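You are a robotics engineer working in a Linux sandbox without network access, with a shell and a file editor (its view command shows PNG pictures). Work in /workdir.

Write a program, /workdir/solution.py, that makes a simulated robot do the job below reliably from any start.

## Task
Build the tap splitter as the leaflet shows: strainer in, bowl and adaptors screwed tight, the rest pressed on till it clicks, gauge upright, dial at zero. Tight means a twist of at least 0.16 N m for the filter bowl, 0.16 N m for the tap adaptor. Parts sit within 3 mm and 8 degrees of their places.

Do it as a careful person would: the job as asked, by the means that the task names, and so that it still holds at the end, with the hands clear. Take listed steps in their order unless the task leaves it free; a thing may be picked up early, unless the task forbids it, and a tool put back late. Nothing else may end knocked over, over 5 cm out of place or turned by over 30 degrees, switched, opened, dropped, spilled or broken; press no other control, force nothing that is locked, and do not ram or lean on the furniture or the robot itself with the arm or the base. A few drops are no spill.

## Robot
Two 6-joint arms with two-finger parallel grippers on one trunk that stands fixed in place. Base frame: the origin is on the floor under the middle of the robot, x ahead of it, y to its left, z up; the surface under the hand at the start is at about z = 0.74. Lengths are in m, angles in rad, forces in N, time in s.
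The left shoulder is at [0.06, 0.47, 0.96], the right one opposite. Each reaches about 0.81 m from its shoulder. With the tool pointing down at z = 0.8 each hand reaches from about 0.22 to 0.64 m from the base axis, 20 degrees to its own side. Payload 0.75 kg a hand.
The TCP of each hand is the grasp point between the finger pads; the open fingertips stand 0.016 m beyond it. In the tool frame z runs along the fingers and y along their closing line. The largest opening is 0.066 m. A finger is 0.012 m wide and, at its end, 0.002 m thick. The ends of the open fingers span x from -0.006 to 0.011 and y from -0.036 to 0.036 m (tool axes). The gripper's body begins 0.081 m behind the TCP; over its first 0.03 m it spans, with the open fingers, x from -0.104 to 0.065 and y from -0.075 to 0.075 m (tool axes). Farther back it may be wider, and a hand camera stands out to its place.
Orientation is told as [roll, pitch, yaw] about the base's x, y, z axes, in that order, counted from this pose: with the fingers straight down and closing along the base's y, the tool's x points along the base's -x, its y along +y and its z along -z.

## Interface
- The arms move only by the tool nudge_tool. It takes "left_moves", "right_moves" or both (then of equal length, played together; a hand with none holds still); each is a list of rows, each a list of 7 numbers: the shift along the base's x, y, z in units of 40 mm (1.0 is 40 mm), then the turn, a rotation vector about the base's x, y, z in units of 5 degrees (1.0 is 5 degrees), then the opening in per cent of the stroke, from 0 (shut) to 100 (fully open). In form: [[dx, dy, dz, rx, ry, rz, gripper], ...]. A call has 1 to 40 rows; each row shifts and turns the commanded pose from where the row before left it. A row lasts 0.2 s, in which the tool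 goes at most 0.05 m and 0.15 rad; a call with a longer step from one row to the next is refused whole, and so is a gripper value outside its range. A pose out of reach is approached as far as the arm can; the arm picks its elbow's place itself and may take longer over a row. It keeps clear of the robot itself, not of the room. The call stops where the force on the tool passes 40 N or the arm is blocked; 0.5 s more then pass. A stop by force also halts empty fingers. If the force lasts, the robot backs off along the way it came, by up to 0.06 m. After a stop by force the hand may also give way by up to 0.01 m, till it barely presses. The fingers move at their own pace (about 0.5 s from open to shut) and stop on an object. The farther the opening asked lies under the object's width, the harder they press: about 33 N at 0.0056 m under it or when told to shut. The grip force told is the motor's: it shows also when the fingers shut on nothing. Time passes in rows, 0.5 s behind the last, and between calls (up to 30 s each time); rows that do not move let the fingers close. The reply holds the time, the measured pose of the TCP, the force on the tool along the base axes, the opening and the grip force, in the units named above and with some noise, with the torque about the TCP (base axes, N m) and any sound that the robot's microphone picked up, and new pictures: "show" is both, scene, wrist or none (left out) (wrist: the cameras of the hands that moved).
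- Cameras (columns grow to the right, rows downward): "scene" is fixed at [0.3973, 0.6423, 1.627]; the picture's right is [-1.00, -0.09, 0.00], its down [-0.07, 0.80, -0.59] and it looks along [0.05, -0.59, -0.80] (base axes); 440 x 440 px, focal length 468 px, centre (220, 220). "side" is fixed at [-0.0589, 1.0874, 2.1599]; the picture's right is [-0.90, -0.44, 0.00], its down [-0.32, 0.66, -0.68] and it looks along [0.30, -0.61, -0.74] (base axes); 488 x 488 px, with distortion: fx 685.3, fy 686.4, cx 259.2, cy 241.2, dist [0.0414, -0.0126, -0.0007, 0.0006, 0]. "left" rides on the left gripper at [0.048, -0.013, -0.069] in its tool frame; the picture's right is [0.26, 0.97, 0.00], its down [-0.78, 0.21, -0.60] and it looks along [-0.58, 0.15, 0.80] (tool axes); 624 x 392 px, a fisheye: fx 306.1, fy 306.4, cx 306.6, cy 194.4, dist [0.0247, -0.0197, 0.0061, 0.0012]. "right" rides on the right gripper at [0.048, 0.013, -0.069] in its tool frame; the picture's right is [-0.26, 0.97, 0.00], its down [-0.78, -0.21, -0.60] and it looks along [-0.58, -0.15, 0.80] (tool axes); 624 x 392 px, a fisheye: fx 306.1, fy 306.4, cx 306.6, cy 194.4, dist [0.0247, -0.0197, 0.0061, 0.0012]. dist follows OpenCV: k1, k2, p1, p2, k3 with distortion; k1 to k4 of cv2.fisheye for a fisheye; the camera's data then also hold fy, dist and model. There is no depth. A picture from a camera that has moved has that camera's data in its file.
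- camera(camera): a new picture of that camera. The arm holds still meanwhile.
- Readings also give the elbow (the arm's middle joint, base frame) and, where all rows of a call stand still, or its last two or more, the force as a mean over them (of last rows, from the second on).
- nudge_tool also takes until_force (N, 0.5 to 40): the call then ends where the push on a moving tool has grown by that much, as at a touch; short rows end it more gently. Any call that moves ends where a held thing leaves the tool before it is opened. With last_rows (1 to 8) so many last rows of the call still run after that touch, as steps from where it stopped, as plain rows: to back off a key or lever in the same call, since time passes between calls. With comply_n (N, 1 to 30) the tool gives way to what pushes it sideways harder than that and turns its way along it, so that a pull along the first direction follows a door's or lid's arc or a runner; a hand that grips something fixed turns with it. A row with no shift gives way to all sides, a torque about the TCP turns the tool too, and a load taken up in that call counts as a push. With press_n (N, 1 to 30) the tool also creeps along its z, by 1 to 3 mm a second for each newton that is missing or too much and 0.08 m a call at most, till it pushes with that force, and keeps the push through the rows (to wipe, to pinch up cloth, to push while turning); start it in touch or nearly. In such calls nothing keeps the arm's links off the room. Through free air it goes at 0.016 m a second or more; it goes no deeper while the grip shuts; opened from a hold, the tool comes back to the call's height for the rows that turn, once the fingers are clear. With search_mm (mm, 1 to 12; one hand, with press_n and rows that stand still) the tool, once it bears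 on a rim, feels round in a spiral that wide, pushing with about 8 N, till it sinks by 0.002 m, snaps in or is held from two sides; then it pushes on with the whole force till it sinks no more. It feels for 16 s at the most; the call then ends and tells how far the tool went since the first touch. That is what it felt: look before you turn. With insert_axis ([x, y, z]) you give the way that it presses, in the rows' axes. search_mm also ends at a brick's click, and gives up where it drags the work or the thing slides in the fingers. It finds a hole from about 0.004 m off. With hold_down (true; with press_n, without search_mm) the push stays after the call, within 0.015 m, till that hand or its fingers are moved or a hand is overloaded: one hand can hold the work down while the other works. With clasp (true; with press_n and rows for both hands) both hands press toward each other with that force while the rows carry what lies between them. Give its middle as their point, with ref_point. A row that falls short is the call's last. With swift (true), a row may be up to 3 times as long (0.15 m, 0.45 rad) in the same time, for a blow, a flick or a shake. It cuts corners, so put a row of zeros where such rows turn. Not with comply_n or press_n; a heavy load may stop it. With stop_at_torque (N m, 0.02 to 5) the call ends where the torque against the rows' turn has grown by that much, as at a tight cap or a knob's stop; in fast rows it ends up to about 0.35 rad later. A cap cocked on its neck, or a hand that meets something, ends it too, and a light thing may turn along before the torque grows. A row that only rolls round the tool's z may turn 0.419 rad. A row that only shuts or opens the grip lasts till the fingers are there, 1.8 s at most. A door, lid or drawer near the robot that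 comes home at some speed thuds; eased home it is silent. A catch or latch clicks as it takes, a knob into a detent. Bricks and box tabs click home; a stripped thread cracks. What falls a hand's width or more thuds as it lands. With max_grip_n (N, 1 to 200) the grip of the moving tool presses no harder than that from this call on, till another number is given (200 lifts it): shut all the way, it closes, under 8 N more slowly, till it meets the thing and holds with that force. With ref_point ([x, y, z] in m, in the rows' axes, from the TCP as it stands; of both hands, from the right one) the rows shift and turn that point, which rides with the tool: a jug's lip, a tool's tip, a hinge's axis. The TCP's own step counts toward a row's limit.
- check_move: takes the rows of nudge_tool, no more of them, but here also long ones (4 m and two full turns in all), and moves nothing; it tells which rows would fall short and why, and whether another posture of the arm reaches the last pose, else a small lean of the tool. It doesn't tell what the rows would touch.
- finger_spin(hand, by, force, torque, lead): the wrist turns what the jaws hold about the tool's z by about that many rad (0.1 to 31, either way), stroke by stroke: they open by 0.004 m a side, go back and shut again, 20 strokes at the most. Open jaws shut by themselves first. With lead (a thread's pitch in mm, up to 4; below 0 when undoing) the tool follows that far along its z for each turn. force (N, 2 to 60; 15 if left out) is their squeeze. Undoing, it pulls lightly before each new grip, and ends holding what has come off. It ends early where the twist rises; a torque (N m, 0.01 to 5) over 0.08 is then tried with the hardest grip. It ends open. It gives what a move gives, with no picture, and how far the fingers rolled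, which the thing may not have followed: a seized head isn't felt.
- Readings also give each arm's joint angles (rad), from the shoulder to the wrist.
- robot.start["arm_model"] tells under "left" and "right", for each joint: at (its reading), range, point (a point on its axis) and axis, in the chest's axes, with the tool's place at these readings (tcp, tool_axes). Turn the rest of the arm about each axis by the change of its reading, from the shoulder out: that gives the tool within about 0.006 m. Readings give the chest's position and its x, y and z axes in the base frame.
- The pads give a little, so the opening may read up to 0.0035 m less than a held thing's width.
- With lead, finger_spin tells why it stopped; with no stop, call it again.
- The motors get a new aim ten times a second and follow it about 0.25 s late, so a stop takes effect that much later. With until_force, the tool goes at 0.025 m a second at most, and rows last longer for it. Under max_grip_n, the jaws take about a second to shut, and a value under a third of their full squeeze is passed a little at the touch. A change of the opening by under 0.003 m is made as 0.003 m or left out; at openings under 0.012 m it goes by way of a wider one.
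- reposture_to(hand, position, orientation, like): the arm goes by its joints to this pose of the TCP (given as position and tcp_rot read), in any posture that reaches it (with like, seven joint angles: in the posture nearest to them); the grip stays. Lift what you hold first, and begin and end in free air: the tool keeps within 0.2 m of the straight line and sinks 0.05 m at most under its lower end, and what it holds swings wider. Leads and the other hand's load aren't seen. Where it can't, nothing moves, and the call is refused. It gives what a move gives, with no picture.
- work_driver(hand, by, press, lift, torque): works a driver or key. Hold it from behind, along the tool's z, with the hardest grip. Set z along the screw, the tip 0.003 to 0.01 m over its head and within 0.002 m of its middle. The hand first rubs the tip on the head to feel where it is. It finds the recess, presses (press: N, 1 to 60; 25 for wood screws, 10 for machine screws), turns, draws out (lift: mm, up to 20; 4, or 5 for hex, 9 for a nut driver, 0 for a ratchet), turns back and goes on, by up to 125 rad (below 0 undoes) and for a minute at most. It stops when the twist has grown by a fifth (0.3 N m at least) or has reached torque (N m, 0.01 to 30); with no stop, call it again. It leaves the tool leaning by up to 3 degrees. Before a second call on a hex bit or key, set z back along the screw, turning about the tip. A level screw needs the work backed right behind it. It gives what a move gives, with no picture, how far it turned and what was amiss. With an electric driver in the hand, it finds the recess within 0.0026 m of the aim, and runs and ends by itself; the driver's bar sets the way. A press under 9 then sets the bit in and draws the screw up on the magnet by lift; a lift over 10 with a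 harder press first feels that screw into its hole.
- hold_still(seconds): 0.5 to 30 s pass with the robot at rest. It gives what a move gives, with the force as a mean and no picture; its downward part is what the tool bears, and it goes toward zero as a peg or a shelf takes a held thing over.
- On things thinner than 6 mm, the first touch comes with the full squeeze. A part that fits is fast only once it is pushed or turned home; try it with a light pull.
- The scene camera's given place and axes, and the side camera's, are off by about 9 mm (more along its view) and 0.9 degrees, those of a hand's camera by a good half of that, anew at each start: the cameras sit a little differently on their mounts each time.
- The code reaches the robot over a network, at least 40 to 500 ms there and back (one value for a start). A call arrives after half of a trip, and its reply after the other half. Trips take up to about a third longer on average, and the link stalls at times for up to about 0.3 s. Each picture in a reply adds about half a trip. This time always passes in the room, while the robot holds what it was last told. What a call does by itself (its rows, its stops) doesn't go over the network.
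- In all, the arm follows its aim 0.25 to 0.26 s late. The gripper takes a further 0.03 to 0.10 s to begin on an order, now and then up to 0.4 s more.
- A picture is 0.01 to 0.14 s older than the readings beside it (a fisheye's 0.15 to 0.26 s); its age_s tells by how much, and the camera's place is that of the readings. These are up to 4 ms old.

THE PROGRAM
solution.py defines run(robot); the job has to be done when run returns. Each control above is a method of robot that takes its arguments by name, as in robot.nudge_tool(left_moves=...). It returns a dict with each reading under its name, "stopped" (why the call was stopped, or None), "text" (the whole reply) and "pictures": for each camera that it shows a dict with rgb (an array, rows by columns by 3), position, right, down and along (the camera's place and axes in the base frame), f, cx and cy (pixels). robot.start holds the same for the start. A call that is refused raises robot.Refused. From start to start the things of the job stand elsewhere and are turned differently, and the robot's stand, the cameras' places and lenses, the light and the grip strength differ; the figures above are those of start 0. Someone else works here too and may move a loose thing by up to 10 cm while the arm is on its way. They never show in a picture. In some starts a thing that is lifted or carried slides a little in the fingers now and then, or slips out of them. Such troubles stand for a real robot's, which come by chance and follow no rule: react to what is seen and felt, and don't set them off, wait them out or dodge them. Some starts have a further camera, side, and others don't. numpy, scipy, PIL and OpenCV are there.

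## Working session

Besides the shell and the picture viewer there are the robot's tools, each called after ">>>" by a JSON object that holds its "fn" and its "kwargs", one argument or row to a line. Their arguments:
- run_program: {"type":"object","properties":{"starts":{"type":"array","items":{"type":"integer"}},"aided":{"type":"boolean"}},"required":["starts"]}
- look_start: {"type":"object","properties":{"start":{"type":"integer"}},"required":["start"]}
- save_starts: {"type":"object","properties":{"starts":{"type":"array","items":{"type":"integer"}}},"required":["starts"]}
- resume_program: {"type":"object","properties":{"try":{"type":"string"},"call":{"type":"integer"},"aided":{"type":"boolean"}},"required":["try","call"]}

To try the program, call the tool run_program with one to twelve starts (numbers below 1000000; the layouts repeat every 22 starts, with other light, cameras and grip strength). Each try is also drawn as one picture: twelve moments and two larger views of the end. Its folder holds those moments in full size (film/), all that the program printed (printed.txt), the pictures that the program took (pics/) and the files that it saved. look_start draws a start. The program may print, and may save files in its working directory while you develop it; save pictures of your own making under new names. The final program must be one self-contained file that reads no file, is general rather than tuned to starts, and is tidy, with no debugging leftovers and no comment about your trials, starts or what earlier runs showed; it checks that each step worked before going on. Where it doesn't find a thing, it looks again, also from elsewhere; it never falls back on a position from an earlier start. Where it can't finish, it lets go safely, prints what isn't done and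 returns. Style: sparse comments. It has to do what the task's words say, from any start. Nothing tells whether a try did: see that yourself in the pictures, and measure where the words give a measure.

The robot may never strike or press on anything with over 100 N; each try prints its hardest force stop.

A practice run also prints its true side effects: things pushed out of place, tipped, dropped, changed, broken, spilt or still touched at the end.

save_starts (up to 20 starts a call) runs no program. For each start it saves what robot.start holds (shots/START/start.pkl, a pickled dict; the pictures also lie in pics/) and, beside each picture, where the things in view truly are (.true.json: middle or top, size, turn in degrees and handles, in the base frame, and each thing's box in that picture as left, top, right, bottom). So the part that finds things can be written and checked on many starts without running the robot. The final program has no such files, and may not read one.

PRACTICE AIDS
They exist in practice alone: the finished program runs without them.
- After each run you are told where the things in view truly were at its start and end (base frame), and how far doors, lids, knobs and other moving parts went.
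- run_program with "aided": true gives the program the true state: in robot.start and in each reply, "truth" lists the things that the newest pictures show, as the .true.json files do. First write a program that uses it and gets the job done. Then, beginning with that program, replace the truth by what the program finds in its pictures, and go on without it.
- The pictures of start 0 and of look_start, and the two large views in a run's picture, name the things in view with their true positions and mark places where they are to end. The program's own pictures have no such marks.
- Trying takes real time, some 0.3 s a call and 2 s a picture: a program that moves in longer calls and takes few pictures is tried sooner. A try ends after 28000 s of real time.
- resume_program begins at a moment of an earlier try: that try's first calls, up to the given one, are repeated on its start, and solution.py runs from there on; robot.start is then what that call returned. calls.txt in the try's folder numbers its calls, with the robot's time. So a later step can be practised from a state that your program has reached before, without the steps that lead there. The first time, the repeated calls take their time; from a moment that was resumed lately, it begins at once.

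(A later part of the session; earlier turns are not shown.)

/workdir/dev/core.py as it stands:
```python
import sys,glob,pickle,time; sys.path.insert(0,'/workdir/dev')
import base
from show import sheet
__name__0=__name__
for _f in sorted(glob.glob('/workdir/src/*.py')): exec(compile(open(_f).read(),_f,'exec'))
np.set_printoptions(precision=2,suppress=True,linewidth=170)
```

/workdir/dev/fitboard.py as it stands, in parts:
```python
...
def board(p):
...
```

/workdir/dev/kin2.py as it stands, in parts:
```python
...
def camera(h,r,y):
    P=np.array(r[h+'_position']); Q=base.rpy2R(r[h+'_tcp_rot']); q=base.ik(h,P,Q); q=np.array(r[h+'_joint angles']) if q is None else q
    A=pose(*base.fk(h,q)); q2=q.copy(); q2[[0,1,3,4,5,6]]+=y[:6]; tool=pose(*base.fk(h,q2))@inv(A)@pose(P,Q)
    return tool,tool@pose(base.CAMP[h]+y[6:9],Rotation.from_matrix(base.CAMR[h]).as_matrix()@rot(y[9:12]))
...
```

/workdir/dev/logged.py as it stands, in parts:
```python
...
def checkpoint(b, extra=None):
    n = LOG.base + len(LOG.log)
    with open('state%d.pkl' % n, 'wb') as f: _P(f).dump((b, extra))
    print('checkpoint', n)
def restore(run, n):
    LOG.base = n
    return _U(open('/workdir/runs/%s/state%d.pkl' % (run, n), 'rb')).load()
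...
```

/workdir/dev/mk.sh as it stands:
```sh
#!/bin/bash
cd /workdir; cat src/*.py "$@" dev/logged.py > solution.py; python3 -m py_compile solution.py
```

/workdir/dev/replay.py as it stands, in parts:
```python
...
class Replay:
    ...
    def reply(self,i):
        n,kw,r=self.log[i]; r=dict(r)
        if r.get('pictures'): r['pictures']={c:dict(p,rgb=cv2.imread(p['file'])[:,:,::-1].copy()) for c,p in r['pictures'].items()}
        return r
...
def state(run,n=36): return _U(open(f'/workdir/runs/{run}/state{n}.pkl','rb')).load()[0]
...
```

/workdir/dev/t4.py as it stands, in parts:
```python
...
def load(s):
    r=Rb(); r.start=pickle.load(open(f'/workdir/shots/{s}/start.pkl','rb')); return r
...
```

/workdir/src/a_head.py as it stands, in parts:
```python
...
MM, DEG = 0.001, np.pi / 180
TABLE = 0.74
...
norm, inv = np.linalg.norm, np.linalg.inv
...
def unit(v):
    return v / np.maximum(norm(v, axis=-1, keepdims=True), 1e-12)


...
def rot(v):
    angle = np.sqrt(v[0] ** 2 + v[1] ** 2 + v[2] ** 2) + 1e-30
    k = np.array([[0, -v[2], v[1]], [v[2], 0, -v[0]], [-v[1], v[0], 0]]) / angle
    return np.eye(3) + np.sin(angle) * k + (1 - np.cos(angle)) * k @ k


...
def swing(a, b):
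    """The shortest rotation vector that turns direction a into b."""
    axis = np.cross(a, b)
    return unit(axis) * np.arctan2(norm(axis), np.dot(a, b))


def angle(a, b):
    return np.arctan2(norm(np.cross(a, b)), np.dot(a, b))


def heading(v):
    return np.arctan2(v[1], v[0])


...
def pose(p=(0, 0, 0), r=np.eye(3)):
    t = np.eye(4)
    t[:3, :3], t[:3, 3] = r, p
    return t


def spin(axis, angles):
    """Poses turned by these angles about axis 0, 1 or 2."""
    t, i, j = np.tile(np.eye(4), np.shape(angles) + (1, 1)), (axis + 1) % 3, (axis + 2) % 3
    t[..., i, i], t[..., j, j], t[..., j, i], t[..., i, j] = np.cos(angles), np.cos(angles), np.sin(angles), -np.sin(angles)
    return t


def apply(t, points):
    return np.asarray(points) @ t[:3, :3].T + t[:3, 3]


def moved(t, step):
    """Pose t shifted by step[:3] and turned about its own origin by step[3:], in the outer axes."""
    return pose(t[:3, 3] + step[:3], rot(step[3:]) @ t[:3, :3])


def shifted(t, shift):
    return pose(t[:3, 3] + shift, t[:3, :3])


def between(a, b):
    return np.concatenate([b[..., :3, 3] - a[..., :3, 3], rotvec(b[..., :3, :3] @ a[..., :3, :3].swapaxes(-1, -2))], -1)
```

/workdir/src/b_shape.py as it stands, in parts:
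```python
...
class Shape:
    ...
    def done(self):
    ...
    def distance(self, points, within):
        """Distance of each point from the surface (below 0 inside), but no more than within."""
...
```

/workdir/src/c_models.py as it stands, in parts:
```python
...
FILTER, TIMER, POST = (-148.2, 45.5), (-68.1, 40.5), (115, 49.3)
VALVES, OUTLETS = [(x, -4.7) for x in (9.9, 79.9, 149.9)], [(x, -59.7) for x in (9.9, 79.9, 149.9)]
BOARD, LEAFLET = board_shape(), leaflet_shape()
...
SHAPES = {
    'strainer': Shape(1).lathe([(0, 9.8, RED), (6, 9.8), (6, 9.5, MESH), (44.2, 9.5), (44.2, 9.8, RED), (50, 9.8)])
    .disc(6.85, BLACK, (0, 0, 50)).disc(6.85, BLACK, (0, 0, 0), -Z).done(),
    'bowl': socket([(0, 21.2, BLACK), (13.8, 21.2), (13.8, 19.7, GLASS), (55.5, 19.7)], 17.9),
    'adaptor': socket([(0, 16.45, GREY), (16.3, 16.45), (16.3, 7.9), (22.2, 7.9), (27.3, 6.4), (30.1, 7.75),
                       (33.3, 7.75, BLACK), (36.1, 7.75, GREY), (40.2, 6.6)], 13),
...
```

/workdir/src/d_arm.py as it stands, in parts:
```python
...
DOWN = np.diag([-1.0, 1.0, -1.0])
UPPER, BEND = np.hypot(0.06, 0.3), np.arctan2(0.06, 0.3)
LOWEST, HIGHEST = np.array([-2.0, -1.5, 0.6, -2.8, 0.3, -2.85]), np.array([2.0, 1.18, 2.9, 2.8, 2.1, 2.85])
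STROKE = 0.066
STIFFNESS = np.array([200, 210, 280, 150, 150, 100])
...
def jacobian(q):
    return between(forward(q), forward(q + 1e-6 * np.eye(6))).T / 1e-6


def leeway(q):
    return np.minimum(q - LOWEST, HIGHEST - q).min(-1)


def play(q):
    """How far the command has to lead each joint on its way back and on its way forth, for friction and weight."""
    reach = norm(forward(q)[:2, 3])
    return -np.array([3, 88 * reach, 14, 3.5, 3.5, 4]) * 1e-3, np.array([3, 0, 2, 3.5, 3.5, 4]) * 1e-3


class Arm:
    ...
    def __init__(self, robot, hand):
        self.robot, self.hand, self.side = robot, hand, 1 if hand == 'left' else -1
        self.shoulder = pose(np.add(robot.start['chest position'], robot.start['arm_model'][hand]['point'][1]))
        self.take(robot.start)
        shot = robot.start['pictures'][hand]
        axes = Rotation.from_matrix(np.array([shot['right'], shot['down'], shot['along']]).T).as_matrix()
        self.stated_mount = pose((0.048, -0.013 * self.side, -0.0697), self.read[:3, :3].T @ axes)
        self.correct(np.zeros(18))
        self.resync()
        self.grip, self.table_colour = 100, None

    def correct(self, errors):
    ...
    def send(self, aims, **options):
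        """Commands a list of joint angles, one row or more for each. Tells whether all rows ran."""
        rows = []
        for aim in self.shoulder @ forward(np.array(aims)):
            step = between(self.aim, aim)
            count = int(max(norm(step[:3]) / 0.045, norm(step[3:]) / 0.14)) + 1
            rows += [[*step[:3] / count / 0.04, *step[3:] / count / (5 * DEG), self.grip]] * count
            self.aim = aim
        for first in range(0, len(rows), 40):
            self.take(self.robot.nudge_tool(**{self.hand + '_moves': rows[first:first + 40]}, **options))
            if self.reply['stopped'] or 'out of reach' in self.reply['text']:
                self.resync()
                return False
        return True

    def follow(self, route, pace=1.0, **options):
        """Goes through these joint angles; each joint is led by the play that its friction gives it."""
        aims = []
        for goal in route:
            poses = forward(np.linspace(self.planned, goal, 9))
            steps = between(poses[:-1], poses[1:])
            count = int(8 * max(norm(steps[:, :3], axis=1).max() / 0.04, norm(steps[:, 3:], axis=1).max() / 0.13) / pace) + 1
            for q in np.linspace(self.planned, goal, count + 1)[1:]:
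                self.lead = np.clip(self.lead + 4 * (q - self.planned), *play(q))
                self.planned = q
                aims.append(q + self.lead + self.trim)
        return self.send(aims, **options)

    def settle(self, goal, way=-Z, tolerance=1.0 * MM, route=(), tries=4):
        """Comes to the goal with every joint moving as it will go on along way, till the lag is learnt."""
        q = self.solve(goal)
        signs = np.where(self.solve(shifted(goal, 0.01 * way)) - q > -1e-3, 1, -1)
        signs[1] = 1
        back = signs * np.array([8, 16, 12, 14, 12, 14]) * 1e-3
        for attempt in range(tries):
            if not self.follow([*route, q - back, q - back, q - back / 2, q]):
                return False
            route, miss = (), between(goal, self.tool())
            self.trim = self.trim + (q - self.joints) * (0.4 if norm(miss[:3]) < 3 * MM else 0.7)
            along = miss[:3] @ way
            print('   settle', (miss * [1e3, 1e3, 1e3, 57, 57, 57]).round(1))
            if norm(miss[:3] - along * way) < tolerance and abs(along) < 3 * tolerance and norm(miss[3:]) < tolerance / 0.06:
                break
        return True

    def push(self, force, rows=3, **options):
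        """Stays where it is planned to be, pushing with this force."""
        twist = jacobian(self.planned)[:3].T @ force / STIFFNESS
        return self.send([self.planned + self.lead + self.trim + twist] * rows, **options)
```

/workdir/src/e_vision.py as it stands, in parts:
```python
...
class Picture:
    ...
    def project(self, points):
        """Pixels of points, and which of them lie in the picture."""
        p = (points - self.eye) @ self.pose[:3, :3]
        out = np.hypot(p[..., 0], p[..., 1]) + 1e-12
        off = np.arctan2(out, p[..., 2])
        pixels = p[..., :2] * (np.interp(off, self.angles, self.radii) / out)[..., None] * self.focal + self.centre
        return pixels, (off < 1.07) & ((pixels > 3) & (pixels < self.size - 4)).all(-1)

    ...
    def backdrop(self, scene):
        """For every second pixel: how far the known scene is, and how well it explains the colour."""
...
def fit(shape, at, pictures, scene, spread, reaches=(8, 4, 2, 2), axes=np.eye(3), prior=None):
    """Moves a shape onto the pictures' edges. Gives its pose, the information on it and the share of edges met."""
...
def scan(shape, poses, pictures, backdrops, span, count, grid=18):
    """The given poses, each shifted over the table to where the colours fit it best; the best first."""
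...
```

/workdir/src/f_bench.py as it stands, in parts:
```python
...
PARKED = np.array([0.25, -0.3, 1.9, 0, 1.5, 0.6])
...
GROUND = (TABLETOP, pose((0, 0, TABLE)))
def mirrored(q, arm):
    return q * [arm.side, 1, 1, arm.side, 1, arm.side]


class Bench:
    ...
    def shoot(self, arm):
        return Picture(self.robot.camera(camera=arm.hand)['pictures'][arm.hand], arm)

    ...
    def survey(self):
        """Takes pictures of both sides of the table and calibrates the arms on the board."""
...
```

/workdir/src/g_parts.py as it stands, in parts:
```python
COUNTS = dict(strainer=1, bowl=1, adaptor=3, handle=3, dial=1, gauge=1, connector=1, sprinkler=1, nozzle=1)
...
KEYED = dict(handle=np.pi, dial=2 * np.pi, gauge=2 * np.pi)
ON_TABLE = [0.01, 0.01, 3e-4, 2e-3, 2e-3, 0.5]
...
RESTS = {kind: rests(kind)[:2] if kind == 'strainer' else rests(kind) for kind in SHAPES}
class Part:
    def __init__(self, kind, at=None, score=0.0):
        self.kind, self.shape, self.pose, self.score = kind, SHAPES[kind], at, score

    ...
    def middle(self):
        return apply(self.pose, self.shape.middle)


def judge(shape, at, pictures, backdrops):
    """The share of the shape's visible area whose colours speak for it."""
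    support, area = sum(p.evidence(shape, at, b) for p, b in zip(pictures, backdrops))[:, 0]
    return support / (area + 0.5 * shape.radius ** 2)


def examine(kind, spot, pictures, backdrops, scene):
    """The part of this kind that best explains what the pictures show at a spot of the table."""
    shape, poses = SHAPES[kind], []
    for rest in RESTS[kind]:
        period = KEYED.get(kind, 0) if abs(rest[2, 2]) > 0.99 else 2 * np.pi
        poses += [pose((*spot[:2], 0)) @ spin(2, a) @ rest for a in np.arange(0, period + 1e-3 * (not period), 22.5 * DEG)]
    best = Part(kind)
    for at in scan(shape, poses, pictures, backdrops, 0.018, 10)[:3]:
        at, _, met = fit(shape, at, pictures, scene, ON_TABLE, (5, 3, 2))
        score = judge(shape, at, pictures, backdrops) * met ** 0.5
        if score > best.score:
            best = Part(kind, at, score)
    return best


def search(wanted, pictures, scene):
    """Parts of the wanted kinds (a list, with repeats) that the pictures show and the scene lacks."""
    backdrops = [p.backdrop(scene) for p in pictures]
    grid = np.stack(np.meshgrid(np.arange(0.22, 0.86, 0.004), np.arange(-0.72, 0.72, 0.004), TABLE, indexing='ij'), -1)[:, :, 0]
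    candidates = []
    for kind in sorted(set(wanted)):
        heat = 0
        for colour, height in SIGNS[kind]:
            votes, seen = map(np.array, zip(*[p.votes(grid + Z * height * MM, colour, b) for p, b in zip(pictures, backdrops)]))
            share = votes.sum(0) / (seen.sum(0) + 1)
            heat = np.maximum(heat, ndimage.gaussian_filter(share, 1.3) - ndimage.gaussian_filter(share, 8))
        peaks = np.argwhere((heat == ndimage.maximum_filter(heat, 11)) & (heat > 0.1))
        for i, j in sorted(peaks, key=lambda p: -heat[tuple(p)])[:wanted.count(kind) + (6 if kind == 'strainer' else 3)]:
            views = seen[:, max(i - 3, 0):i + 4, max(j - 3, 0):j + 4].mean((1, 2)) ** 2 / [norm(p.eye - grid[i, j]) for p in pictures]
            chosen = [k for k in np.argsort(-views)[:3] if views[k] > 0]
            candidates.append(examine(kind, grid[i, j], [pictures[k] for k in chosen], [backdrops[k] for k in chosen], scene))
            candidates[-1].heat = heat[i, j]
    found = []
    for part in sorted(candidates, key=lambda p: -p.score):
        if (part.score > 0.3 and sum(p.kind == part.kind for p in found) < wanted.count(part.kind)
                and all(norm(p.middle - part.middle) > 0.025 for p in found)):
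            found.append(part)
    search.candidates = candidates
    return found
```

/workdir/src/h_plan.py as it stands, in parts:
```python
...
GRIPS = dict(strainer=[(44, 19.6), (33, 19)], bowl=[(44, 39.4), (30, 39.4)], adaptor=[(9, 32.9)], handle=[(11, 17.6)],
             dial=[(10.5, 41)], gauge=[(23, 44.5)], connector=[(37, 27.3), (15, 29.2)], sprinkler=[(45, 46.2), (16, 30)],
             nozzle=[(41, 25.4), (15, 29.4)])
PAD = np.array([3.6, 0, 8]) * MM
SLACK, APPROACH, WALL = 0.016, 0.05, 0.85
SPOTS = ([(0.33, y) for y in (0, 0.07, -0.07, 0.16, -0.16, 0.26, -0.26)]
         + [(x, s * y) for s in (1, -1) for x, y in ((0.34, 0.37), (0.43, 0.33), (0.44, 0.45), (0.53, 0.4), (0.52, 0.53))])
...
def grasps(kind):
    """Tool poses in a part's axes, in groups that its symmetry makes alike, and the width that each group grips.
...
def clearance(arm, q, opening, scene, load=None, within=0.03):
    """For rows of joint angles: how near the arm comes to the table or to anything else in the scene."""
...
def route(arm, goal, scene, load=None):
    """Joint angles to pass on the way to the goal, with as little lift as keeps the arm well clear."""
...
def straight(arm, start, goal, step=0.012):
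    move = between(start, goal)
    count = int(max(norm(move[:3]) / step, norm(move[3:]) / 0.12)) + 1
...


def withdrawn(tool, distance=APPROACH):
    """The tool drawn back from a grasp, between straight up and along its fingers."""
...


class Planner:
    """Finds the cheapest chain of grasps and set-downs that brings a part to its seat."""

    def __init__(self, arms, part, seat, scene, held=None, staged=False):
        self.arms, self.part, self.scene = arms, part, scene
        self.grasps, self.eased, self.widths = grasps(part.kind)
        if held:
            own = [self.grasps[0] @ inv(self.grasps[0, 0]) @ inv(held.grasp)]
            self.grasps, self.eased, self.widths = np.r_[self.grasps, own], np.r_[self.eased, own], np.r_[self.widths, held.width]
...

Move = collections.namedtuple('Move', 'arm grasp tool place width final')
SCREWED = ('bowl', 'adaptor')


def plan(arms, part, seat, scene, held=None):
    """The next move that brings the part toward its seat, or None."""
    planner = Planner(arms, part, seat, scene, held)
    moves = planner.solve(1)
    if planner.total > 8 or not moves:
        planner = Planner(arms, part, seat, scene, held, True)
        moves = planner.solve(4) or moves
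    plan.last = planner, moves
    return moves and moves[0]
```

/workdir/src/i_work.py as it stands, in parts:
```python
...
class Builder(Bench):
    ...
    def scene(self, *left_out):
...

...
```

```bash
cd /workdir && python3 - <<'E'
import pickle
s,log=pickle.load(open('runs/018_start0/log.pkl','rb'))
print([ (k,v) for k,v in log[2][2].items() if 'left' not in k and 'right' not in k and k!='text'])
E
python3 - <<'E'
import re
p='/workdir/src/d_arm.py'; t=open(p).read()
t=t.replace("LOWEST, HIGHEST = np.array([-2.0, -1.5, 0.6, -2.8, 0.3, -2.85]), np.array([2.0, 1.18, 2.9, 2.8, 2.1, 2.85])",
"LOWEST, HIGHEST = np.array([-2.0, -1.5, 0.52, -2.8, 0.2, -2.9]), np.array([2.0, 1.21, 2.9, 2.8, 2.1, 2.9])")
t=t.replace("""        self.grip, self.table_colour = 100, None
""","""        self.grip, self.table_colour, self.clicks = 100, None, 0
""")
t=t.replace("""            if self.reply['stopped'] or""","""            self.clicks += 'click' in str(self.reply.get('heard'))
            if self.reply['stopped'] or""")
t=t.replace('''    def follow(self, route, pace=1.0, **options):
        """Goes through these joint angles; each joint is led by the play that its friction gives it."""''','''    def follow(self, route, pace=1.0, force=np.zeros(3), **options):
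        """Goes through these joint angles, pushing with the force; each joint is led by its friction's play."""''')
t=t.replace("aims.append(q + self.lead + self.trim)","aims.append(q + self.lead + self.trim + (jacobian(q)[:3].T @ force / STIFFNESS if force.any() else 0))")
t=t[:t.index("\n    def push(")]
open(p,'w').write(t)

p='/workdir/src/h_plan.py'; t=open(p).read()
t=t[:t.index("class Planner:")]+'''Move = collections.namedtuple('Move', 'arm grasp tool place width final')
SCREWED = dict(bowl=2.5 * MM, adaptor=2 * MM)


def free_spots(scene):
    points = np.c_[SPOTS, np.full(len(SPOTS), TABLE + 0.01)]
    return points[np.min([shape.distance(apply(inv(at), points), 0.1) for shape, at in scene], 0) > 0.055] * [1, 1, 0]


def strain(q):
    """Grows as the elbow straightens, where its friction reads as a large force."""
    return (0.25 / np.maximum(q[..., 2] - 0.45, 0.01)) ** 2


class Planner:
    """Finds the cheapest chain of grasps and set-downs that brings a part to its seat."""

    def __init__(self, arms, part, seat, scene, staged):
        self.arms, self.part, self.scene = arms, part, scene
        self.grasps, self.eased, self.widths = grasps(part.kind)
        self.places = np.array([seat, part.pose] + (self.stages() if staged else []))
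        self.standing = (self.places[:, 2, 2] > 0.99) & (np.arange(len(self.places)) > 1)
        self.costs = np.stack([self.rough(arm) for arm in arms], 1)
        self.checked = np.isinf(self.costs)

    def stages(self):
        kind, places = self.part.kind, []
        for rest in RESTS[kind]:
            tilt = angle(rest[:3, 2], Z)
            if tilt < 0.1 or 1.2 < tilt < 2.1 and angle(self.part.pose[:3, 2], Z) > 0.5:
                turns = np.arange(0, 2 * np.pi if tilt > 0.1 else KEYED.get(kind, 0.1), 30 * DEG)
                places += [pose(spot) @ spin(2, turn) @ rest for spot in free_spots(self.scene) for turn in turns]
        return places

    def tool(self, place, group, member):
        return self.places[place] @ np.where(self.standing[place, None, None], self.eased[group, member], self.grasps[group, member])

    def rough(self, arm):
        """Costs by place, group of grasps and member, from reach and lean alone."""
        down, eased = (-np.einsum('pj,gmj->pgm', self.places[:, 2, :3], g[..., :3, 2]) for g in (self.grasps, self.eased))
        down, ease = np.where(self.standing[:, None, None], eased, down), self.standing[:, None, None] * (eased - down)
        sideways = abs(np.einsum('pj,gmj->pgm', self.places[:, 2, :3], self.grasps[..., :3, 1]))
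        chosen = np.nonzero((down > np.cos(61 * DEG)) & (sideways < 0.55))
        tools = self.tool(*chosen)
        q = arm.solve(tools)
        room = np.minimum(leeway(q), leeway(arm.solve(pose(Z * APPROACH) @ tools)) + 0.02)
        lean = np.arccos(np.minimum(down[chosen], 1)) / (45 * DEG)
        costs = np.full(down.shape, np.inf)
        costs[chosen] = np.where(room > 0.03, 0.04 / np.maximum(room, 0.03) + 3 * sideways[chosen] + 4 * ease[chosen]
                                 + np.where(chosen[0] == 0, 3 * lean + 8 * lean ** 3 + 2 * strain(q), lean ** 2), np.inf)
        return costs

    def check(self, place, side, groups):
        """Adds the nearness to other things to the costs of the cheapest grasps of these groups at a place."""
        arm, costs = self.arms[side], np.where(self.checked[place, side], np.inf, self.costs[place, side] + groups[:, None])
        for node in np.argsort(costs, None)[:6]:
            group, member = np.unravel_index(node, costs.shape)
            if costs[group, member] < np.inf:
                tool = self.tool(place, group, member)
                tools = [tool, withdrawn(tool, 0.02), withdrawn(tool)]
                if place == 0 and self.part.kind in SCREWED:
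                    tools += [self.places[0] @ spin(2, -a * DEG) @ self.grasps[group, member] for a in (25, 50, 75)]
                q = arm.solve(np.array(tools))
                gap = clearance(arm, q, min(self.widths[group] + SLACK, STROKE), self.scene).min() if leeway(q).min() > 0.01 else 0
                self.costs[place, side, group, member] += (0.004 / gap) ** 2 if gap > 0.002 else np.inf
                self.checked[place, side, group, member] = True

    def solve(self, steps):
        """The cost and the moves of the best chain of at most so many grasps."""
        for _ in range(2000):
            costs = self.costs.min(3)
            holding, lying = [costs[0]], []
            for _ in range(steps - 1):
                lying.append((costs + holding[-1]).min((1, 2)) + 5)
                lying[-1][:2] = np.inf
                holding.append((costs + lying[-1][:, None, None]).min(0))
            totals = np.array(holding) + costs[1]
            if totals.min() == np.inf:
                break
            left, side, group = np.unravel_index(totals.argmin(), totals.shape)
            moves, place, sure = [], 1, True
            for left in range(left, -1, -1):
                goal = (costs[:, side, group] + lying[left - 1]).argmin() if left else 0
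                first, last = self.costs[[place, goal], side, group].argmin(1)
                for here, there, member in ((place, goal, first), (goal, place, last)):
                    if not self.checked[here, side, group, member]:
                        self.check(here, side, costs[there, side] - 10 * (np.arange(len(self.widths)) == group) * MM)
                        sure = False
                moves.append(Move(self.arms[side], self.grasps[group, first], self.tool(goal, group, last), self.places[goal],
                                  self.widths[group], goal == 0))
                if left:
                    place, (side, group) = goal, np.unravel_index((costs[goal] + holding[left - 1]).argmin(), costs.shape[1:])
            if sure:
                return totals.min(), moves
        return np.inf, []


def plan(arms, part, seat, scene):
    """The cost and the moves that bring the part to its seat."""
    direct = Planner(arms, part, seat, scene, False).solve(1)
    return direct if direct[0] < 8 else Planner(arms, part, seat, scene, True).solve(4)
'''
open(p,'w').write(t)
E
cat > dev/t13.py <<'E'
from replay import *
STEPS=([('strainer',FILTER,50),('bowl',FILTER,51)]+[('adaptor',o,49.5) for o in OUTLETS]+[('handle',v,47.5) for v in VALVES]+[('gauge',POST,55),('dial',TIMER,52.5)]+[(k,o,66) for k,o in zip(('connector','sprinkler','nozzle'),OUTLETS)])
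for s in sys.argv[1:]:
    b=state(f'021_start{s}' if s!='0' else '015_start0'); done=[]
    print('start',s,b.board[1,3].round(3))
    for kind,xy,z in STEPS:
        c=[p for p in b.parts if p.kind==kind and p not in done]
        if not c: continue
        part=c[0]; seat=b.board@pose(np.r_[xy,z]*MM); t0=time.time()
        total,moves=plan(b.arms,part,seat,b.scene(part))
        at=part.pose; txt=''
        for m in moves:
            txt+=' | %s %d->%d h%d %s'%(m.arm.hand[0],angle((at@m.grasp)[:3,2],-Z)/DEG,angle(m.tool[:3,2],-Z)/DEG,round(apply(m.grasp,PAD)[2]*1e3),'' if m.final else apply(m.place,part.shape.middle)[:2]); at=m.place
        print('  ',kind.ljust(9),part.middle[:2],'%.1f'%total,txt,'%.1fs'%(time.time()-t0))
        part.pose=seat; done.append(part)
E
cd dev; OMP_NUM_THREADS=1 python3 t13.py 0 13
```

```text
[('stopped', None), ('time_s', 170.7), ('chest position', [-0.0001, 0.0002, 0.96]), ('chest axes', [[1.0, 0.0, 0.0], [0.0, 1.0, 0.0], [0.0, 0.0, 1.0]]), ('heard', 'thud, thud'), ('truth', [{'name': 'mesh strainer', 'centre': [0.555, 0.168, 0.815], 'size': [0.02, 0.02, 0.05], 'yaw': 59.0, 'tilt': 0, 'foot_top_z': [0.79, 0.84]}, {'name': 'filter bowl', 'centre': [0.792, -0.407, 0.771], 'size': [0.043, 0.043, 0.056], 'yaw': -84.0, 'tilt': 109, 'foot_top_z': [0.734, 0.808]}, {'name': 'tap adaptor', 'centre': [0.399, -0.141, 0.754], 'size': [0.033, 0.033, 0.04], 'yaw': 8.0, 'tilt': 112, 'foot_top_z': [0.731, 0.777]}, {'name': 'tap adaptor', 'centre': [0.619, -0.219, 0.754], 'size': [0.033, 0.033, 0.04], 'yaw': -152.0, 'tilt': 112, 'foot_top_z': [0.731, 0.777]}, {'name': 'tap adaptor', 'centre': [0.412, -0.459, 0.754], 'size': [0.033, 0.033, 0.04], 'yaw': -61.0, 'tilt': 112, 'foot_top_z': [0.727, 0.781]}, {'name': 'valve handle', 'centre': [0.65, 0.376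, 0.75], 'size': [0.044, 0.018, 0.021], 'yaw': -132.0, 'tilt': 0, 'foot_top_z': [0.74, 0.761]}, {'name': 'valve handle', 'centre': [0.407, 0.236, 0.75], 'size': [0.044, 0.018, 0.021], 'yaw': -118.0, 'tilt': 0, 'foot_top_z': [0.74, 0.761]}, {'name': 'valve handle', 'centre': [0.469, 0.337, 0.75], 'size': [0.044, 0.018, 0.021], 'yaw': -176.0, 'tilt': 0, 'foot_top_z': [0.74, 0.761]}, {'name': 'timer dial', 'centre': [0.586, 0.262, 0.749], 'size': [0.042, 0.042, 0.018], 'yaw': -3.0, 'tilt': 0, 'foot_top_z': [0.74, 0.757]}, {'name': 'pressure gauge', 'centre': [0.583, 0.342, 0.755], 'size': [0.044, 0.044, 0.03], 'yaw': -9.0, 'tilt': 0, 'foot_top_z': [0.74, 0.77]}, {'name': 'hose connector', 'centre': [0.544, -0.466, 0.754], 'size': [0.03, 0.03, 0.072], 'yaw': 16.0, 'tilt': 93, 'foot_top_z': [0.738, 0.771]}, {'name': 'sprinkler head', 'centre': [0.6, -0.343, 0.764], 'size': [0.046, 0.046, 0.049], 'yaw': -8.0, 'tilt': 0, 'foot_top_z': [0.74, 0.789]}, {'name': 'spray nozzle', 'centre': [0.388, -0.311, 0.754], 'size': [0.03, 0.03, 0.074], 'yaw': 97.0, 'tilt': 95, 'foot_top_z': [0.736, 0.772]}, {'name': 'leaflet', 'centre': [0.803, 0.095, 0.873], 'size': [0.42, 0.193, 0.265], 'yaw': -100.0, 'tilt': 0, 'foot_top_z': [0.74, 1.005]}]), ('pictures', {})]
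start 0 0.018
   strainer  [0.28 0.17] 1.2  | l 7->7 h44  0.1s
   bowl      [0.52 0.26] 8.7  | l 46->40 h44 [0.44 0.45] | l 7->7 h30  0.6s
   adaptor   [ 0.42 -0.46] 12.3  | r 36->57 h9 [0.33 0.07] | l 14->14 h9  1.2s
   adaptor   [ 0.62 -0.22] 12.2  | r 46->49 h9 [ 0.53 -0.4 ] | r 0->0 h9  1.6s
   adaptor   [ 0.4  -0.14] 15.2  | r 0->0 h9 [ 0.33 -0.16] | r 52->41 h9 [ 0.33 -0.16] | r 0->0 h9  4.0s
   handle    [0.41 0.23] 4.7  | l 22->22 h11  0.1s
   handle    [0.65 0.37] 9.2  | l 7->7 h11 [0.33 0.  ] | r 14->14 h11  1.7s
   handle    [0.47 0.34] 7.2  | l 0->0 h11 [0.33 0.  ] | r 0->0 h11  1.7s
   gauge     [0.59 0.34] 8.3  | l 0->0 h23 [0.33 0.  ] | r 14->14 h23  0.9s
   dial      [0.59 0.26] 8.1  | l 14->14 h11  0.8s
   connector [ 0.55 -0.47] 13.7  | r 36->53 h15 [0.33 0.  ] | l 14->14 h37  0.4s
   sprinkler [ 0.6  -0.34] 1.2  | r 7->7 h45  0.1s
   nozzle    [ 0.39 -0.31] 8.2  | r 42->46 h15 [ 0.52 -0.53] | r 0->0 h41  1.7s
start 13 -0.133
   strainer  [0.33 0.11] 5.8  | l 29->29 h44  0.0s
   bowl      [0.41 0.23] 11.6  | l 55->37 h30  0.2s
   adaptor   [ 0.48 -0.38] 10.3  | r 36->57 h9 [ 0.33 -0.07] | r 0->0 h9  0.6s
   adaptor   [ 0.53 -0.4 ] 10.2  | r 36->57 h9 [ 0.33 -0.07] | r 0->0 h9  0.9s
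   adaptor   [ 0.5  -0.51] 10.0  | r 44->49 h9 [ 0.53 -0.4 ] | r 0->0 h9  1.0s
   handle    [0.66 0.35] 7.7  | l 7->7 h11 [0.33 0.  ] | r 0->0 h11  1.2s
   handle    [0.65 0.27] 7.5  | l 15->14 h11 [0.33 0.  ] | r 0->0 h11  1.1s
   handle    [ 0.62 -0.07] inf  0.2s
   gauge     [0.56 0.32] 5.9  | l 0->0 h23 [0.33 0.  ] | r 0->0 h23  1.1s
   dial      [0.48 0.13] 12.4  | l 0->0 h11 [0.33 0.  ] | r 14->14 h11  2.8s
   connector [ 0.33 -0.32] 8.3  | r 32->53 h37 [ 0.33 -0.07] | r 0->0 h37  1.0s
   sprinkler [ 0.32 -0.22] 0.3  | r 0->0 h45  0.1s
   nozzle    [ 0.54 -0.59] 8.1  | r 42->46 h15 [ 0.33 -0.16] | r 0->0 h41  1.8s
```

```bash
cd /workdir && python3 - <<'E'
p='/workdir/src/d_arm.py'; t=open(p).read()
t=t.replace("""57, 57, 57]).round(1))
""","""57, 57, 57]).round(1))  # dbg
""")
t+='''
    def push(self, q, force, rows=3):
        """Pushes from these joint angles with the force, with no joint but the shoulder's led against its friction."""
        self.planned, self.lead = q, np.mean(play(q), 0) * [1, 0, 1, 1, 1, 1]
        return self.follow([q] * rows, force=force)
'''
open(p,'w').write(t)

p='/workdir/src/g_parts.py'; t=open(p).read()
t=t.replace("""            candidates[-1].heat = heat[i, j]
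""","").replace("    search.candidates = candidates\n","    search.candidates = candidates  # dbg\n")
t=t.replace('''def examine(''','''def needle_turned(at, pictures):
    """An upright gauge's pose, turned so that its needle lies where the pictures show red."""
    turns = np.arange(0, 360, 3) * DEG
    spokes = spin(2, turns + 225 * DEG)[:, None, :3, 0] * np.arange(4, 13)[:, None] * MM + Z * 30 * MM
    red = 0
    for picture in pictures:
        pixels, seen = picture.project(apply(at, spokes))
        rgb = cv2.remap(picture.rgb, pixels.astype(np.float32), None, cv2.INTER_LINEAR)
        red = red + (np.clip(rgb[..., 0] - rgb[..., 1] + 0.04, 0, 0.2) * seen).sum(1)
    return at @ spin(2, turns[ndimage.gaussian_filter1d(red, 2, mode='wrap').argmax()])


def refit(kind, at, pictures, backdrops, scene, reaches):
    """A lying part fitted to the pictures, with its score."""
    shape = SHAPES[kind]
    at, _, met = fit(shape, at, pictures, scene, ON_TABLE, reaches)
    if kind == 'gauge' and at[2, 2] > 0.99:
        at, _, met = fit(shape, needle_turned(at, pictures), pictures, scene, ON_TABLE[:5] + [0.03], (2, 2))
    return Part(kind, at, judge(shape, at, pictures, backdrops) * met ** 0.5)


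def examine(''')
t=t.replace('''    best = Part(kind)
    for at in scan(shape, poses, pictures, backdrops, 0.018, 10)[:3]:
        at, _, met = fit(shape, at, pictures, scene, ON_TABLE, (5, 3, 2))
        score = judge(shape, at, pictures, backdrops) * met ** 0.5
        if score > best.score:
            best = Part(kind, at, score)
    return best
''','''    return max((refit(kind, at, pictures, backdrops, scene, (5, 3, 2))
                for at in scan(shape, poses, pictures, backdrops, 0.018, 10)[:3]), key=lambda p: p.score)
''')
t=t.replace("def __init__(self, kind, at=None, score=0.0):\n        self.kind, self.shape, self.pose, self.score = kind, SHAPES[kind], at, score","def __init__(self, kind, at, score):\n        self.kind, self.shape, self.pose, self.score, self.mounted = kind, SHAPES[kind], at, score, False")
open(p,'w').write(t)
E
cat > src/i_work.py <<'E'


# ---------------------------------------------------------------- handling

Step = collections.namedtuple('Step', 'kind seat depth')
# Kind, place on the board, and the heights (mm) of its foot when home and when it first touches.
STEPS = [Step(kind, pose(np.r_[place, low] * MM), (high - low) * MM) for kind, place, low, high in (
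    [('strainer', FILTER, 50, 61), ('bowl', FILTER, 51, 60)] + [('adaptor', o, 49.5, 61) for o in OUTLETS]
    + [('handle', v, 47.3, 57) for v in VALVES] + [('gauge', POST, 55, 66.3), ('dial', TIMER, 52.2, 63.7)]
    + [(kind, o, 65.8, 89.7) for kind, o in zip(('connector', 'sprinkler', 'nozzle'), OUTLETS)])]
IN_HAND = [0.004, 0.001, 0.004, 0.03, 0.15, 0.06]


def f6(v): return (v * [1e3, 1e3, 1e3, 57.3, 57.3, 57.3]).round(1)  # dbg
def state(arm): return '%s %s %s' % (arm.reply[arm.hand + '_contact_force'], arm.reply[arm.hand + '_ft_torque'], arm.opening)  # dbg
class Builder(Bench):
    def __init__(self, robot):
        super().__init__(robot)
        self.leaflet, self.parts, self.active = None, [], None

    def scene(self, *left_out):
        return [(BOARD, self.board), (LEAFLET, self.leaflet)] + [(p.shape, p.pose) for p in self.parts if p not in left_out]

    def take_stock(self):
        pictures = self.survey()
        views, scene = [pictures[i] for i in (0, 4, 7, 11)], [GROUND, (BOARD, self.board)]
        backdrops = [p.backdrop(scene) for p in views]
        at = scan(LEAFLET, [pose((0.68, self.board[1, 3], TABLE), rot(Z * a * DEG)) for a in range(-120, -59, 10)], views, backdrops, 0.15, 21, 50)[0]
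        at = scan(LEAFLET, [moved(at, np.r_[0, 0, 0, Z * a * DEG]) for a in range(-6, 7, 3)], views, backdrops, 0.02, 9, 60)[0]
        self.leaflet = fit(LEAFLET, at, views, scene, [0.03, 0.03, 1e-4, 1e-4, 1e-4, 0.1], (12, 6, 3))[0]
        self.parts = search([kind for kind, n in COUNTS.items() for _ in range(n)], pictures, [GROUND] + self.scene())

    def way(self, arm, tool, part=None, grasp=None):
        """The route to a tool pose, once the other arm is out of the way."""
        if self.active not in (arm, None):
            self.active.follow(route(self.active, mirrored(PARKED, self.active), self.scene()))
        self.active, arm.trim = arm, np.zeros(6)
        return route(arm, arm.solve(tool), self.scene(part), part and (part.shape, grasp))

    def go(self, arm, tool, part=None, grasp=None):
        way = self.way(arm, tool, part, grasp)
        return arm.follow(way + way[-1:])

    def glide(self, arm, goal, pace=0.3, **options):
        way = straight(arm, arm.tool(arm.planned), goal)
        return arm.follow(way + way[-1:], pace, **options)

    def clasp(self, arm, opening, **options):
        arm.grip = float(np.clip(100 * opening / STROKE, 0, 100))
        return arm.follow([arm.planned] * 2, **options)

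    def relocate(self, part, picture):
        """Fits a lying part anew. Tells whether it is still there."""
        scene = [GROUND] + self.scene(part)
        seen = refit(part.kind, part.pose, [picture], [picture.backdrop(scene)], scene, (10, 5, 3, 2))
        print('  relocate', part.kind, f6(between(part.pose, seen.pose)), round(seen.score, 2))  # dbg
        if seen.score > 0.3:
            part.pose = seen.pose
        return seen.score > 0.3

    def in_hand(self, part, grasp, picture):
        """The part's pose in the tool's axes, as the picture shows it."""
        scene = [GROUND] + self.scene(part)
        centre = pose(apply(inv(grasp), PAD))
        spread = [0.001, 0.001, 0.0007, 0.01, 0.01, 0.01] if part.kind == 'bowl' else IN_HAND
        at, _, met = fit(part.shape, picture.tool @ grasp, [picture], scene, spread, (16, 8, 4, 2, 2), picture.tool[:3, :3])
        score = judge(part.shape, at, [picture], [picture.backdrop(scene)]) * met ** 0.5
        seen = inv(picture.tool) @ at
        print('  in hand', part.kind, f6(between(grasp @ centre, seen @ centre)), round(met, 2), round(score, 2))  # dbg
        return seen if score > 0.3 else None

    def pick(self, part, move):
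        arm = move.arm
        arm.grip = min(100, 100 * (move.width + SLACK) / STROKE)
        self.go(arm, withdrawn(part.pose @ move.grasp))
        if not self.relocate(part, self.shoot(arm)):
            return None
        tool = part.pose @ move.grasp
        near = withdrawn(tool, 0.03)
        arm.settle(near, unit(tool[:3, 3] - near[:3, 3]), 1.5 * MM)
        self.glide(arm, tool)
        self.clasp(arm, 0, max_grip_n=12 if part.kind == 'strainer' else 200)
        grasp = inv(arm.tool()) @ part.pose
        print('  grip', f6(between(tool, arm.tool())), arm.opening, move.width, arm.reply[arm.hand + '_grip_force'])  # dbg
        self.glide(arm, shifted(tool, Z * APPROACH), 0.5)
        return self.in_hand(part, grasp, self.shoot(arm))

    def set_down(self, part, move, grasp):
        """Puts the held part on the table as the move says, and lets go."""
        arm = move.arm
        tool = shifted(move.tool, Z * (TABLE - apply(move.tool @ grasp, part.shape.corners)[:, 2].min()))
        way = self.way(arm, shifted(tool, Z * APPROACH), part, grasp)
        arm.settle(shifted(tool, Z * 0.015), route=way, tolerance=2.5 * MM)
        self.glide(arm, shifted(tool, -Z * 0.002), 0.15)
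        at = arm.tool() @ grasp
        print('  set down', f6(between(tool, arm.tool())), round(angle(at[:3, 2], move.place[:3, 2]) / DEG, 1))  # dbg
        part.pose = pose(at[:3, 3], rot(swing(at[:3, 2], move.place[:3, 2])) @ at[:3, :3])
        part.pose[2, 3] = move.place[2, 3]
        self.clasp(arm, move.width + SLACK)
        self.glide(arm, withdrawn(tool), 0.4)
        return self.relocate(part, self.shoot(arm))

    def hover(self, part, move, grasp, step):
        """Brings the held part over its seat and looks. Gives the seat and the part's pose in the tool's axes."""
        arm = move.arm
        self.go(arm, shifted(move.tool, Z * (step.depth + 0.025)), part, grasp)
        picture = self.shoot(arm)
        grasp = self.in_hand(part, grasp, picture)
        if grasp is None:
            return None, None
        scene = [GROUND, (part.shape, picture.tool @ grasp)] + self.scene(part)[1:]
        board, _, met = fit(BOARD, self.board, [picture], scene, [0.002] * 3 + [0.005] * 3, (6, 3, 2))
        print('  board', f6(between(self.board @ step.seat, board @ step.seat)), round(met, 2))  # dbg
        at, seat = move.tool @ grasp, board @ step.seat
        turn = heading((inv(seat) @ at)[:2, 0] + (inv(seat) @ at)[1::-1, 1] * [1, -1])
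        period = KEYED.get(part.kind, 1e-6)
        return pose(seat[:3, 3], self.board[:3, :3]) @ spin(2, np.round(turn / period) * period), grasp

    def bear_down(self, arm, tool, force):
        """Pushes down the line through this tool pose. Gives the height that is left."""
        height = arm.tool()[2, 3] - tool[2, 3]
        arm.push(arm.solve(shifted(tool, Z * height)), -Z * force)
        print('   push', force, f6(between(tool, arm.tool())), state(arm))  # dbg
        return arm.tool()[2, 3] - tool[2, 3]

    def stroke_plan(self, arm, part, seat):
        """The grasp and the angles of the longest clockwise stroke that the arm can make with the part on its seat."""
        height, width = GRIPS[part.kind][0]
        turns, best = -np.arange(0, 720, 7.5) * DEG, (0, None, None)
        for lean in np.arange(-45, 46, 5) * DEG:
            grasp = pose(Z * height * MM) @ spin(1, lean) @ pose(r=DOWN) @ pose(-PAD)
            q = arm.solve(seat @ spin(2, turns) @ grasp)
            good = (leeway(q) > 0.04) & (q[:, 2] > 0.75) & np.r_[True, abs(np.diff(q[:, 5])) < 1]
            if good.any():
                good[good] = clearance(arm, q[good], min(width * MM + SLACK, STROKE), self.scene(part)) > 0.004
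            for run in ndimage.find_objects(ndimage.label(good)[0]):
                best = max(best, (len(turns[run]) * (1 - abs(lean)), grasp, turns[run]), key=lambda b: b[0])
        return best[1:]

    def twist(self, arm, part, grasp, turns):
        """Turns the held part about its axis, following its thread. Gives the angle that it went."""
        start, pitch = arm.tool(), SCREWED[part.kind] / (2 * np.pi)
        way = [arm.solve(part.pose @ pose(Z * pitch * (a - turns[0])) @ spin(2, a) @ grasp) for a in turns]
        before = arm.joints
        arm.follow(way[1:], force=-Z * 3, stop_at_torque=0.25)
        went = turns[0] - turns[np.argmin(norm(np.array(way) - arm.joints, axis=1))]
        print('   twist', round(went / DEG), f6(between(start, arm.tool()))[:3], state(arm))  # dbg
        part.pose = part.pose @ pose(-Z * pitch * went)
        return went

    def screw(self, arm, part, grasp, step):
        turns = -np.arange(0, 150, 7.5) * DEG
        q = arm.solve(part.pose @ spin(2, turns) @ inv(grasp))
        good = (leeway(q) > 0.01) & (clearance(arm, q, arm.opening + SLACK, self.scene(part)) > 0.002)
        total = self.twist(arm, part, inv(grasp), turns[np.cumprod(good) > 0])
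        grasp, turns = self.stroke_plan(arm, part, part.pose)
        print('  strokes', round(angle(grasp[:3, 2], -Z) / DEG), round(np.ptp(turns) / DEG))  # dbg
        for stroke in range(30):
            self.clasp(arm, GRIPS[part.kind][0][1] * MM + SLACK)
            start = part.pose @ spin(2, turns[0]) @ grasp
            if stroke == 0:
                self.glide(arm, withdrawn(arm.tool()), 0.5)
                self.go(arm, withdrawn(start))
                way = straight(arm, withdrawn(start), start)
            else:
                way = [arm.solve(part.pose @ spin(2, a) @ grasp) for a in turns[::-1] if a > turns[0] - went]
            arm.settle(start, route=way, tolerance=2 * MM)
            self.clasp(arm, 0)
            went = self.twist(arm, part, grasp, turns)
            total += went
            if arm.reply['stopped']:
                print('  total', total / DEG, true(self, arm, part.kind, part.middle))  # dbg
                if went < 0.6:
                    return True
E
cat > dev/xlib.py <<'E'


def true(b, arm, name, near=None):
    r = b.robot.camera(camera=arm.hand)
    t = [t for t in r.get('truth', []) if name in t['name'] and (near is None or norm(np.array(t['centre'][:2]) - near[:2]) < .04)]
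    return [(x['centre'], x['yaw'], x['tilt']) for x in t]
def bring(b, step):
    part = min([p for p in b.parts if p.kind == step.kind and not getattr(p, 'mounted', 0)], key=lambda p: norm(p.middle[:2] - [.4, 0]))
    for _ in range(5):
        cost, moves = plan(b.arms, part, b.board @ step.seat, b.scene(part)); move = moves[0]
        print(part.kind, move.arm.hand, len(moves), round(angle((part.pose @ move.grasp)[:3, 2], -Z) / DEG), round(angle(move.tool[:3, 2], -Z) / DEG), round(apply(move.grasp, PAD)[2] * 1e3))
        grasp = b.pick(part, move)
        if move.final: break
        b.set_down(part, move, grasp)
    seat, grasp = b.hover(part, move, grasp, step)
    checkpoint(b, (part, move, grasp, seat, step))
    return part, move, grasp, seat, step
def finish(b, part, move, grasp, seat, step):
    arm, tool = move.arm, seat @ inv(grasp)
    arm.settle(shifted(tool, Z * (step.depth + .005)))
    b.glide(arm, shifted(tool, Z * (step.depth - .003)), .15)
    print('   touch', f6(between(tool, arm.tool())), state(arm))
    if part.kind in SCREWED:
        h = b.bear_down(arm, tool, 8)
        print(true(b, arm, part.kind, seat[:3, 3]))
        part.pose = shifted(seat, Z * step.depth)
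        b.screw(arm, part, grasp, step)
    else:
        arm.clicks = 0
        for f in (5, 10, 10) if part.kind == 'strainer' else (5, 10, 10, 15, 15, 20, 20, 25, 25, 30, 30):
            b.bear_down(arm, tool, f)
            if arm.clicks: break
    b.bear_down(arm, arm.tool(), 0)
    b.clasp(arm, arm.opening + SLACK)
    part.pose, part.mounted = seat, True
    b.glide(arm, withdrawn(arm.tool()), .4)
    print(true(b, arm, part.kind, seat[:3, 3]))
    checkpoint(b)
E
cat > dev/x7.py <<'E'
def run(robot):
    b, _ = restore('015_start0', 36)
    for a in b.arms: a.clicks = 0
    for step in STEPS[:3]:
        finish(b, *bring(b, step))
E
dev/mk.sh dev/xlib.py dev/x7.py
```

```text
(no output)
```

>>> {"fn": "resume_program", "kwargs": {
  "try": "015_start0",
  "call": 36,
  "aided": true
}}

```text
start 0: the program crashed; ended at 91 s after 9 calls; force stops 0; side effects: ts strainer is still touched; picture: runs/022_start0/film.png
truly, at the start (base frame, m): mesh strainer middle [0.278, 0.171, 0.765], turned -138.0 degrees; filter bowl middle [0.509, 0.266, 0.762], turned 129.0 degrees; tap adaptor middle [0.399, -0.141, 0.754], turned 8.0 degrees; tap adaptor middle [0.619, -0.219, 0.754], turned -152.0 degrees; tap adaptor middle [0.412, -0.459, 0.754], turned -61.0 degrees; valve handle middle [0.65, 0.376, 0.75], turned -132.0 degrees; valve handle middle [0.407, 0.236, 0.75], turned -118.0 degrees; valve handle middle [0.469, 0.337, 0.75], turned -176.0 degrees; timer dial middle [0.586, 0.262, 0.749], turned -3.0 degrees; pressure gauge middle [0.583, 0.342, 0.755], turned -9.0 degrees; hose connector middle [0.544, -0.466, 0.754], turned 16.0 degrees; sprinkler head middle [0.6, -0.343, 0.764], turned -8.0 degrees; spray nozzle middle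 [0.388, -0.311, 0.754], turned 97.0 degrees
truly, at the end (base frame, m): mesh strainer middle [0.553, 0.169, 0.849], turned 57.0 degrees; filter bowl middle [0.509, 0.266, 0.762], turned 129.0 degrees; tap adaptor middle [0.399, -0.141, 0.754], turned 8.0 degrees; tap adaptor middle [0.619, -0.219, 0.754], turned -152.0 degrees; tap adaptor middle [0.412, -0.459, 0.754], turned -61.0 degrees; valve handle middle [0.65, 0.376, 0.75], turned -132.0 degrees; valve handle middle [0.407, 0.236, 0.75], turned -118.0 degrees; valve handle middle [0.469, 0.337, 0.75], turned -176.0 degrees; timer dial middle [0.586, 0.262, 0.749], turned -3.0 degrees; pressure gauge middle [0.583, 0.342, 0.755], turned -9.0 degrees; hose connector middle [0.544, -0.466, 0.754], turned 16.0 degrees; sprinkler head middle [0.6, -0.343, 0.764], turned -8.0 degrees; spray nozzle middle [0.388, -0.311, 0.754], turned 97.0 degrees; leaflet middle [0.802, 0.095, 0.873], turned -101.0 degrees
strainer left 1 8 7 44
  relocate strainer [-0.2 -0.4 -0.5 -0.  -0.1 -1.1] 0.33
   settle [ 0.4 -0.3 -0.8  0.1 -0.1 -0.2]
  grip [ 0.2  0.1 -0.3 -0.  -0.1 -0.3] 0.0189 0.019600000000000003 9.5
  in hand strainer [-0.1  0.1  0.1 -0.  -0.5 -0. ] 0.66 0.35
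  in hand strainer [ 0.2 -0.  -0.4 -0.   0.2 -0. ] 0.64 0.29
checkpoint 45
cpu 1
Traceback (most recent call last):
ValueError: not enough values to unpack (expected 2, got 0)

During handling of the above exception, another exception occurred:

Traceback (most recent call last):
  File "solution.py", line 1287, in run
    _main(LOG)
    ~~~~~^^^^^
  File "solution.py", line 1243, in run
    finish(b, *bring(b, step))
    ~~~~~~^^^^^^^^^^^^^^^^^^^^
  File "solution.py", line 1219, in finish
    arm, tool = move.arm, seat @ inv(grasp)
                                 ~~~^^^^^^^
numpy.linalg.LinAlgError: 0-dimensional array given. Array must be at least two-dimensional
```

```bash
cd /workdir; cat runs/022_start0/printed.txt | cut -c1-220
```

```text
strainer left 1 8 7 44
  relocate strainer [-0.2 -0.4 -0.5 -0.  -0.1 -1.1] 0.33
   settle [ 0.4 -0.3 -0.8  0.1 -0.1 -0.2]
  grip [ 0.2  0.1 -0.3 -0.  -0.1 -0.3] 0.0189 0.019600000000000003 9.5
  in hand strainer [-0.1  0.1  0.1 -0.  -0.5 -0. ] 0.66 0.35
  in hand strainer [ 0.2 -0.  -0.4 -0.   0.2 -0. ] 0.64 0.29
checkpoint 45
cpu 1
Traceback (most recent call last):
ValueError: not enough values to unpack (expected 2, got 0)

During handling of the above exception, another exception occurred:

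Traceback (most recent call last):
  File "solution.py", line 1287, in run
    _main(LOG)
    ~~~~~^^^^^
  File "solution.py", line 1243, in run
    finish(b, *bring(b, step))
    ~~~~~~^^^^^^^^^^^^^^^^^^^^
  File "solution.py", line 1219, in finish
    arm, tool = move.arm, seat @ inv(grasp)
                                 ~~~^^^^^^^
numpy.linalg.LinAlgError: 0-dimensional array given. Array must be at least two-dimensional
```

```bash
cd /workdir; sed -i 's/score > 0.3/score > 0.15/g' src/i_work.py; dev/mk.sh dev/xlib.py dev/x7.py
```

```text
(no output)
```

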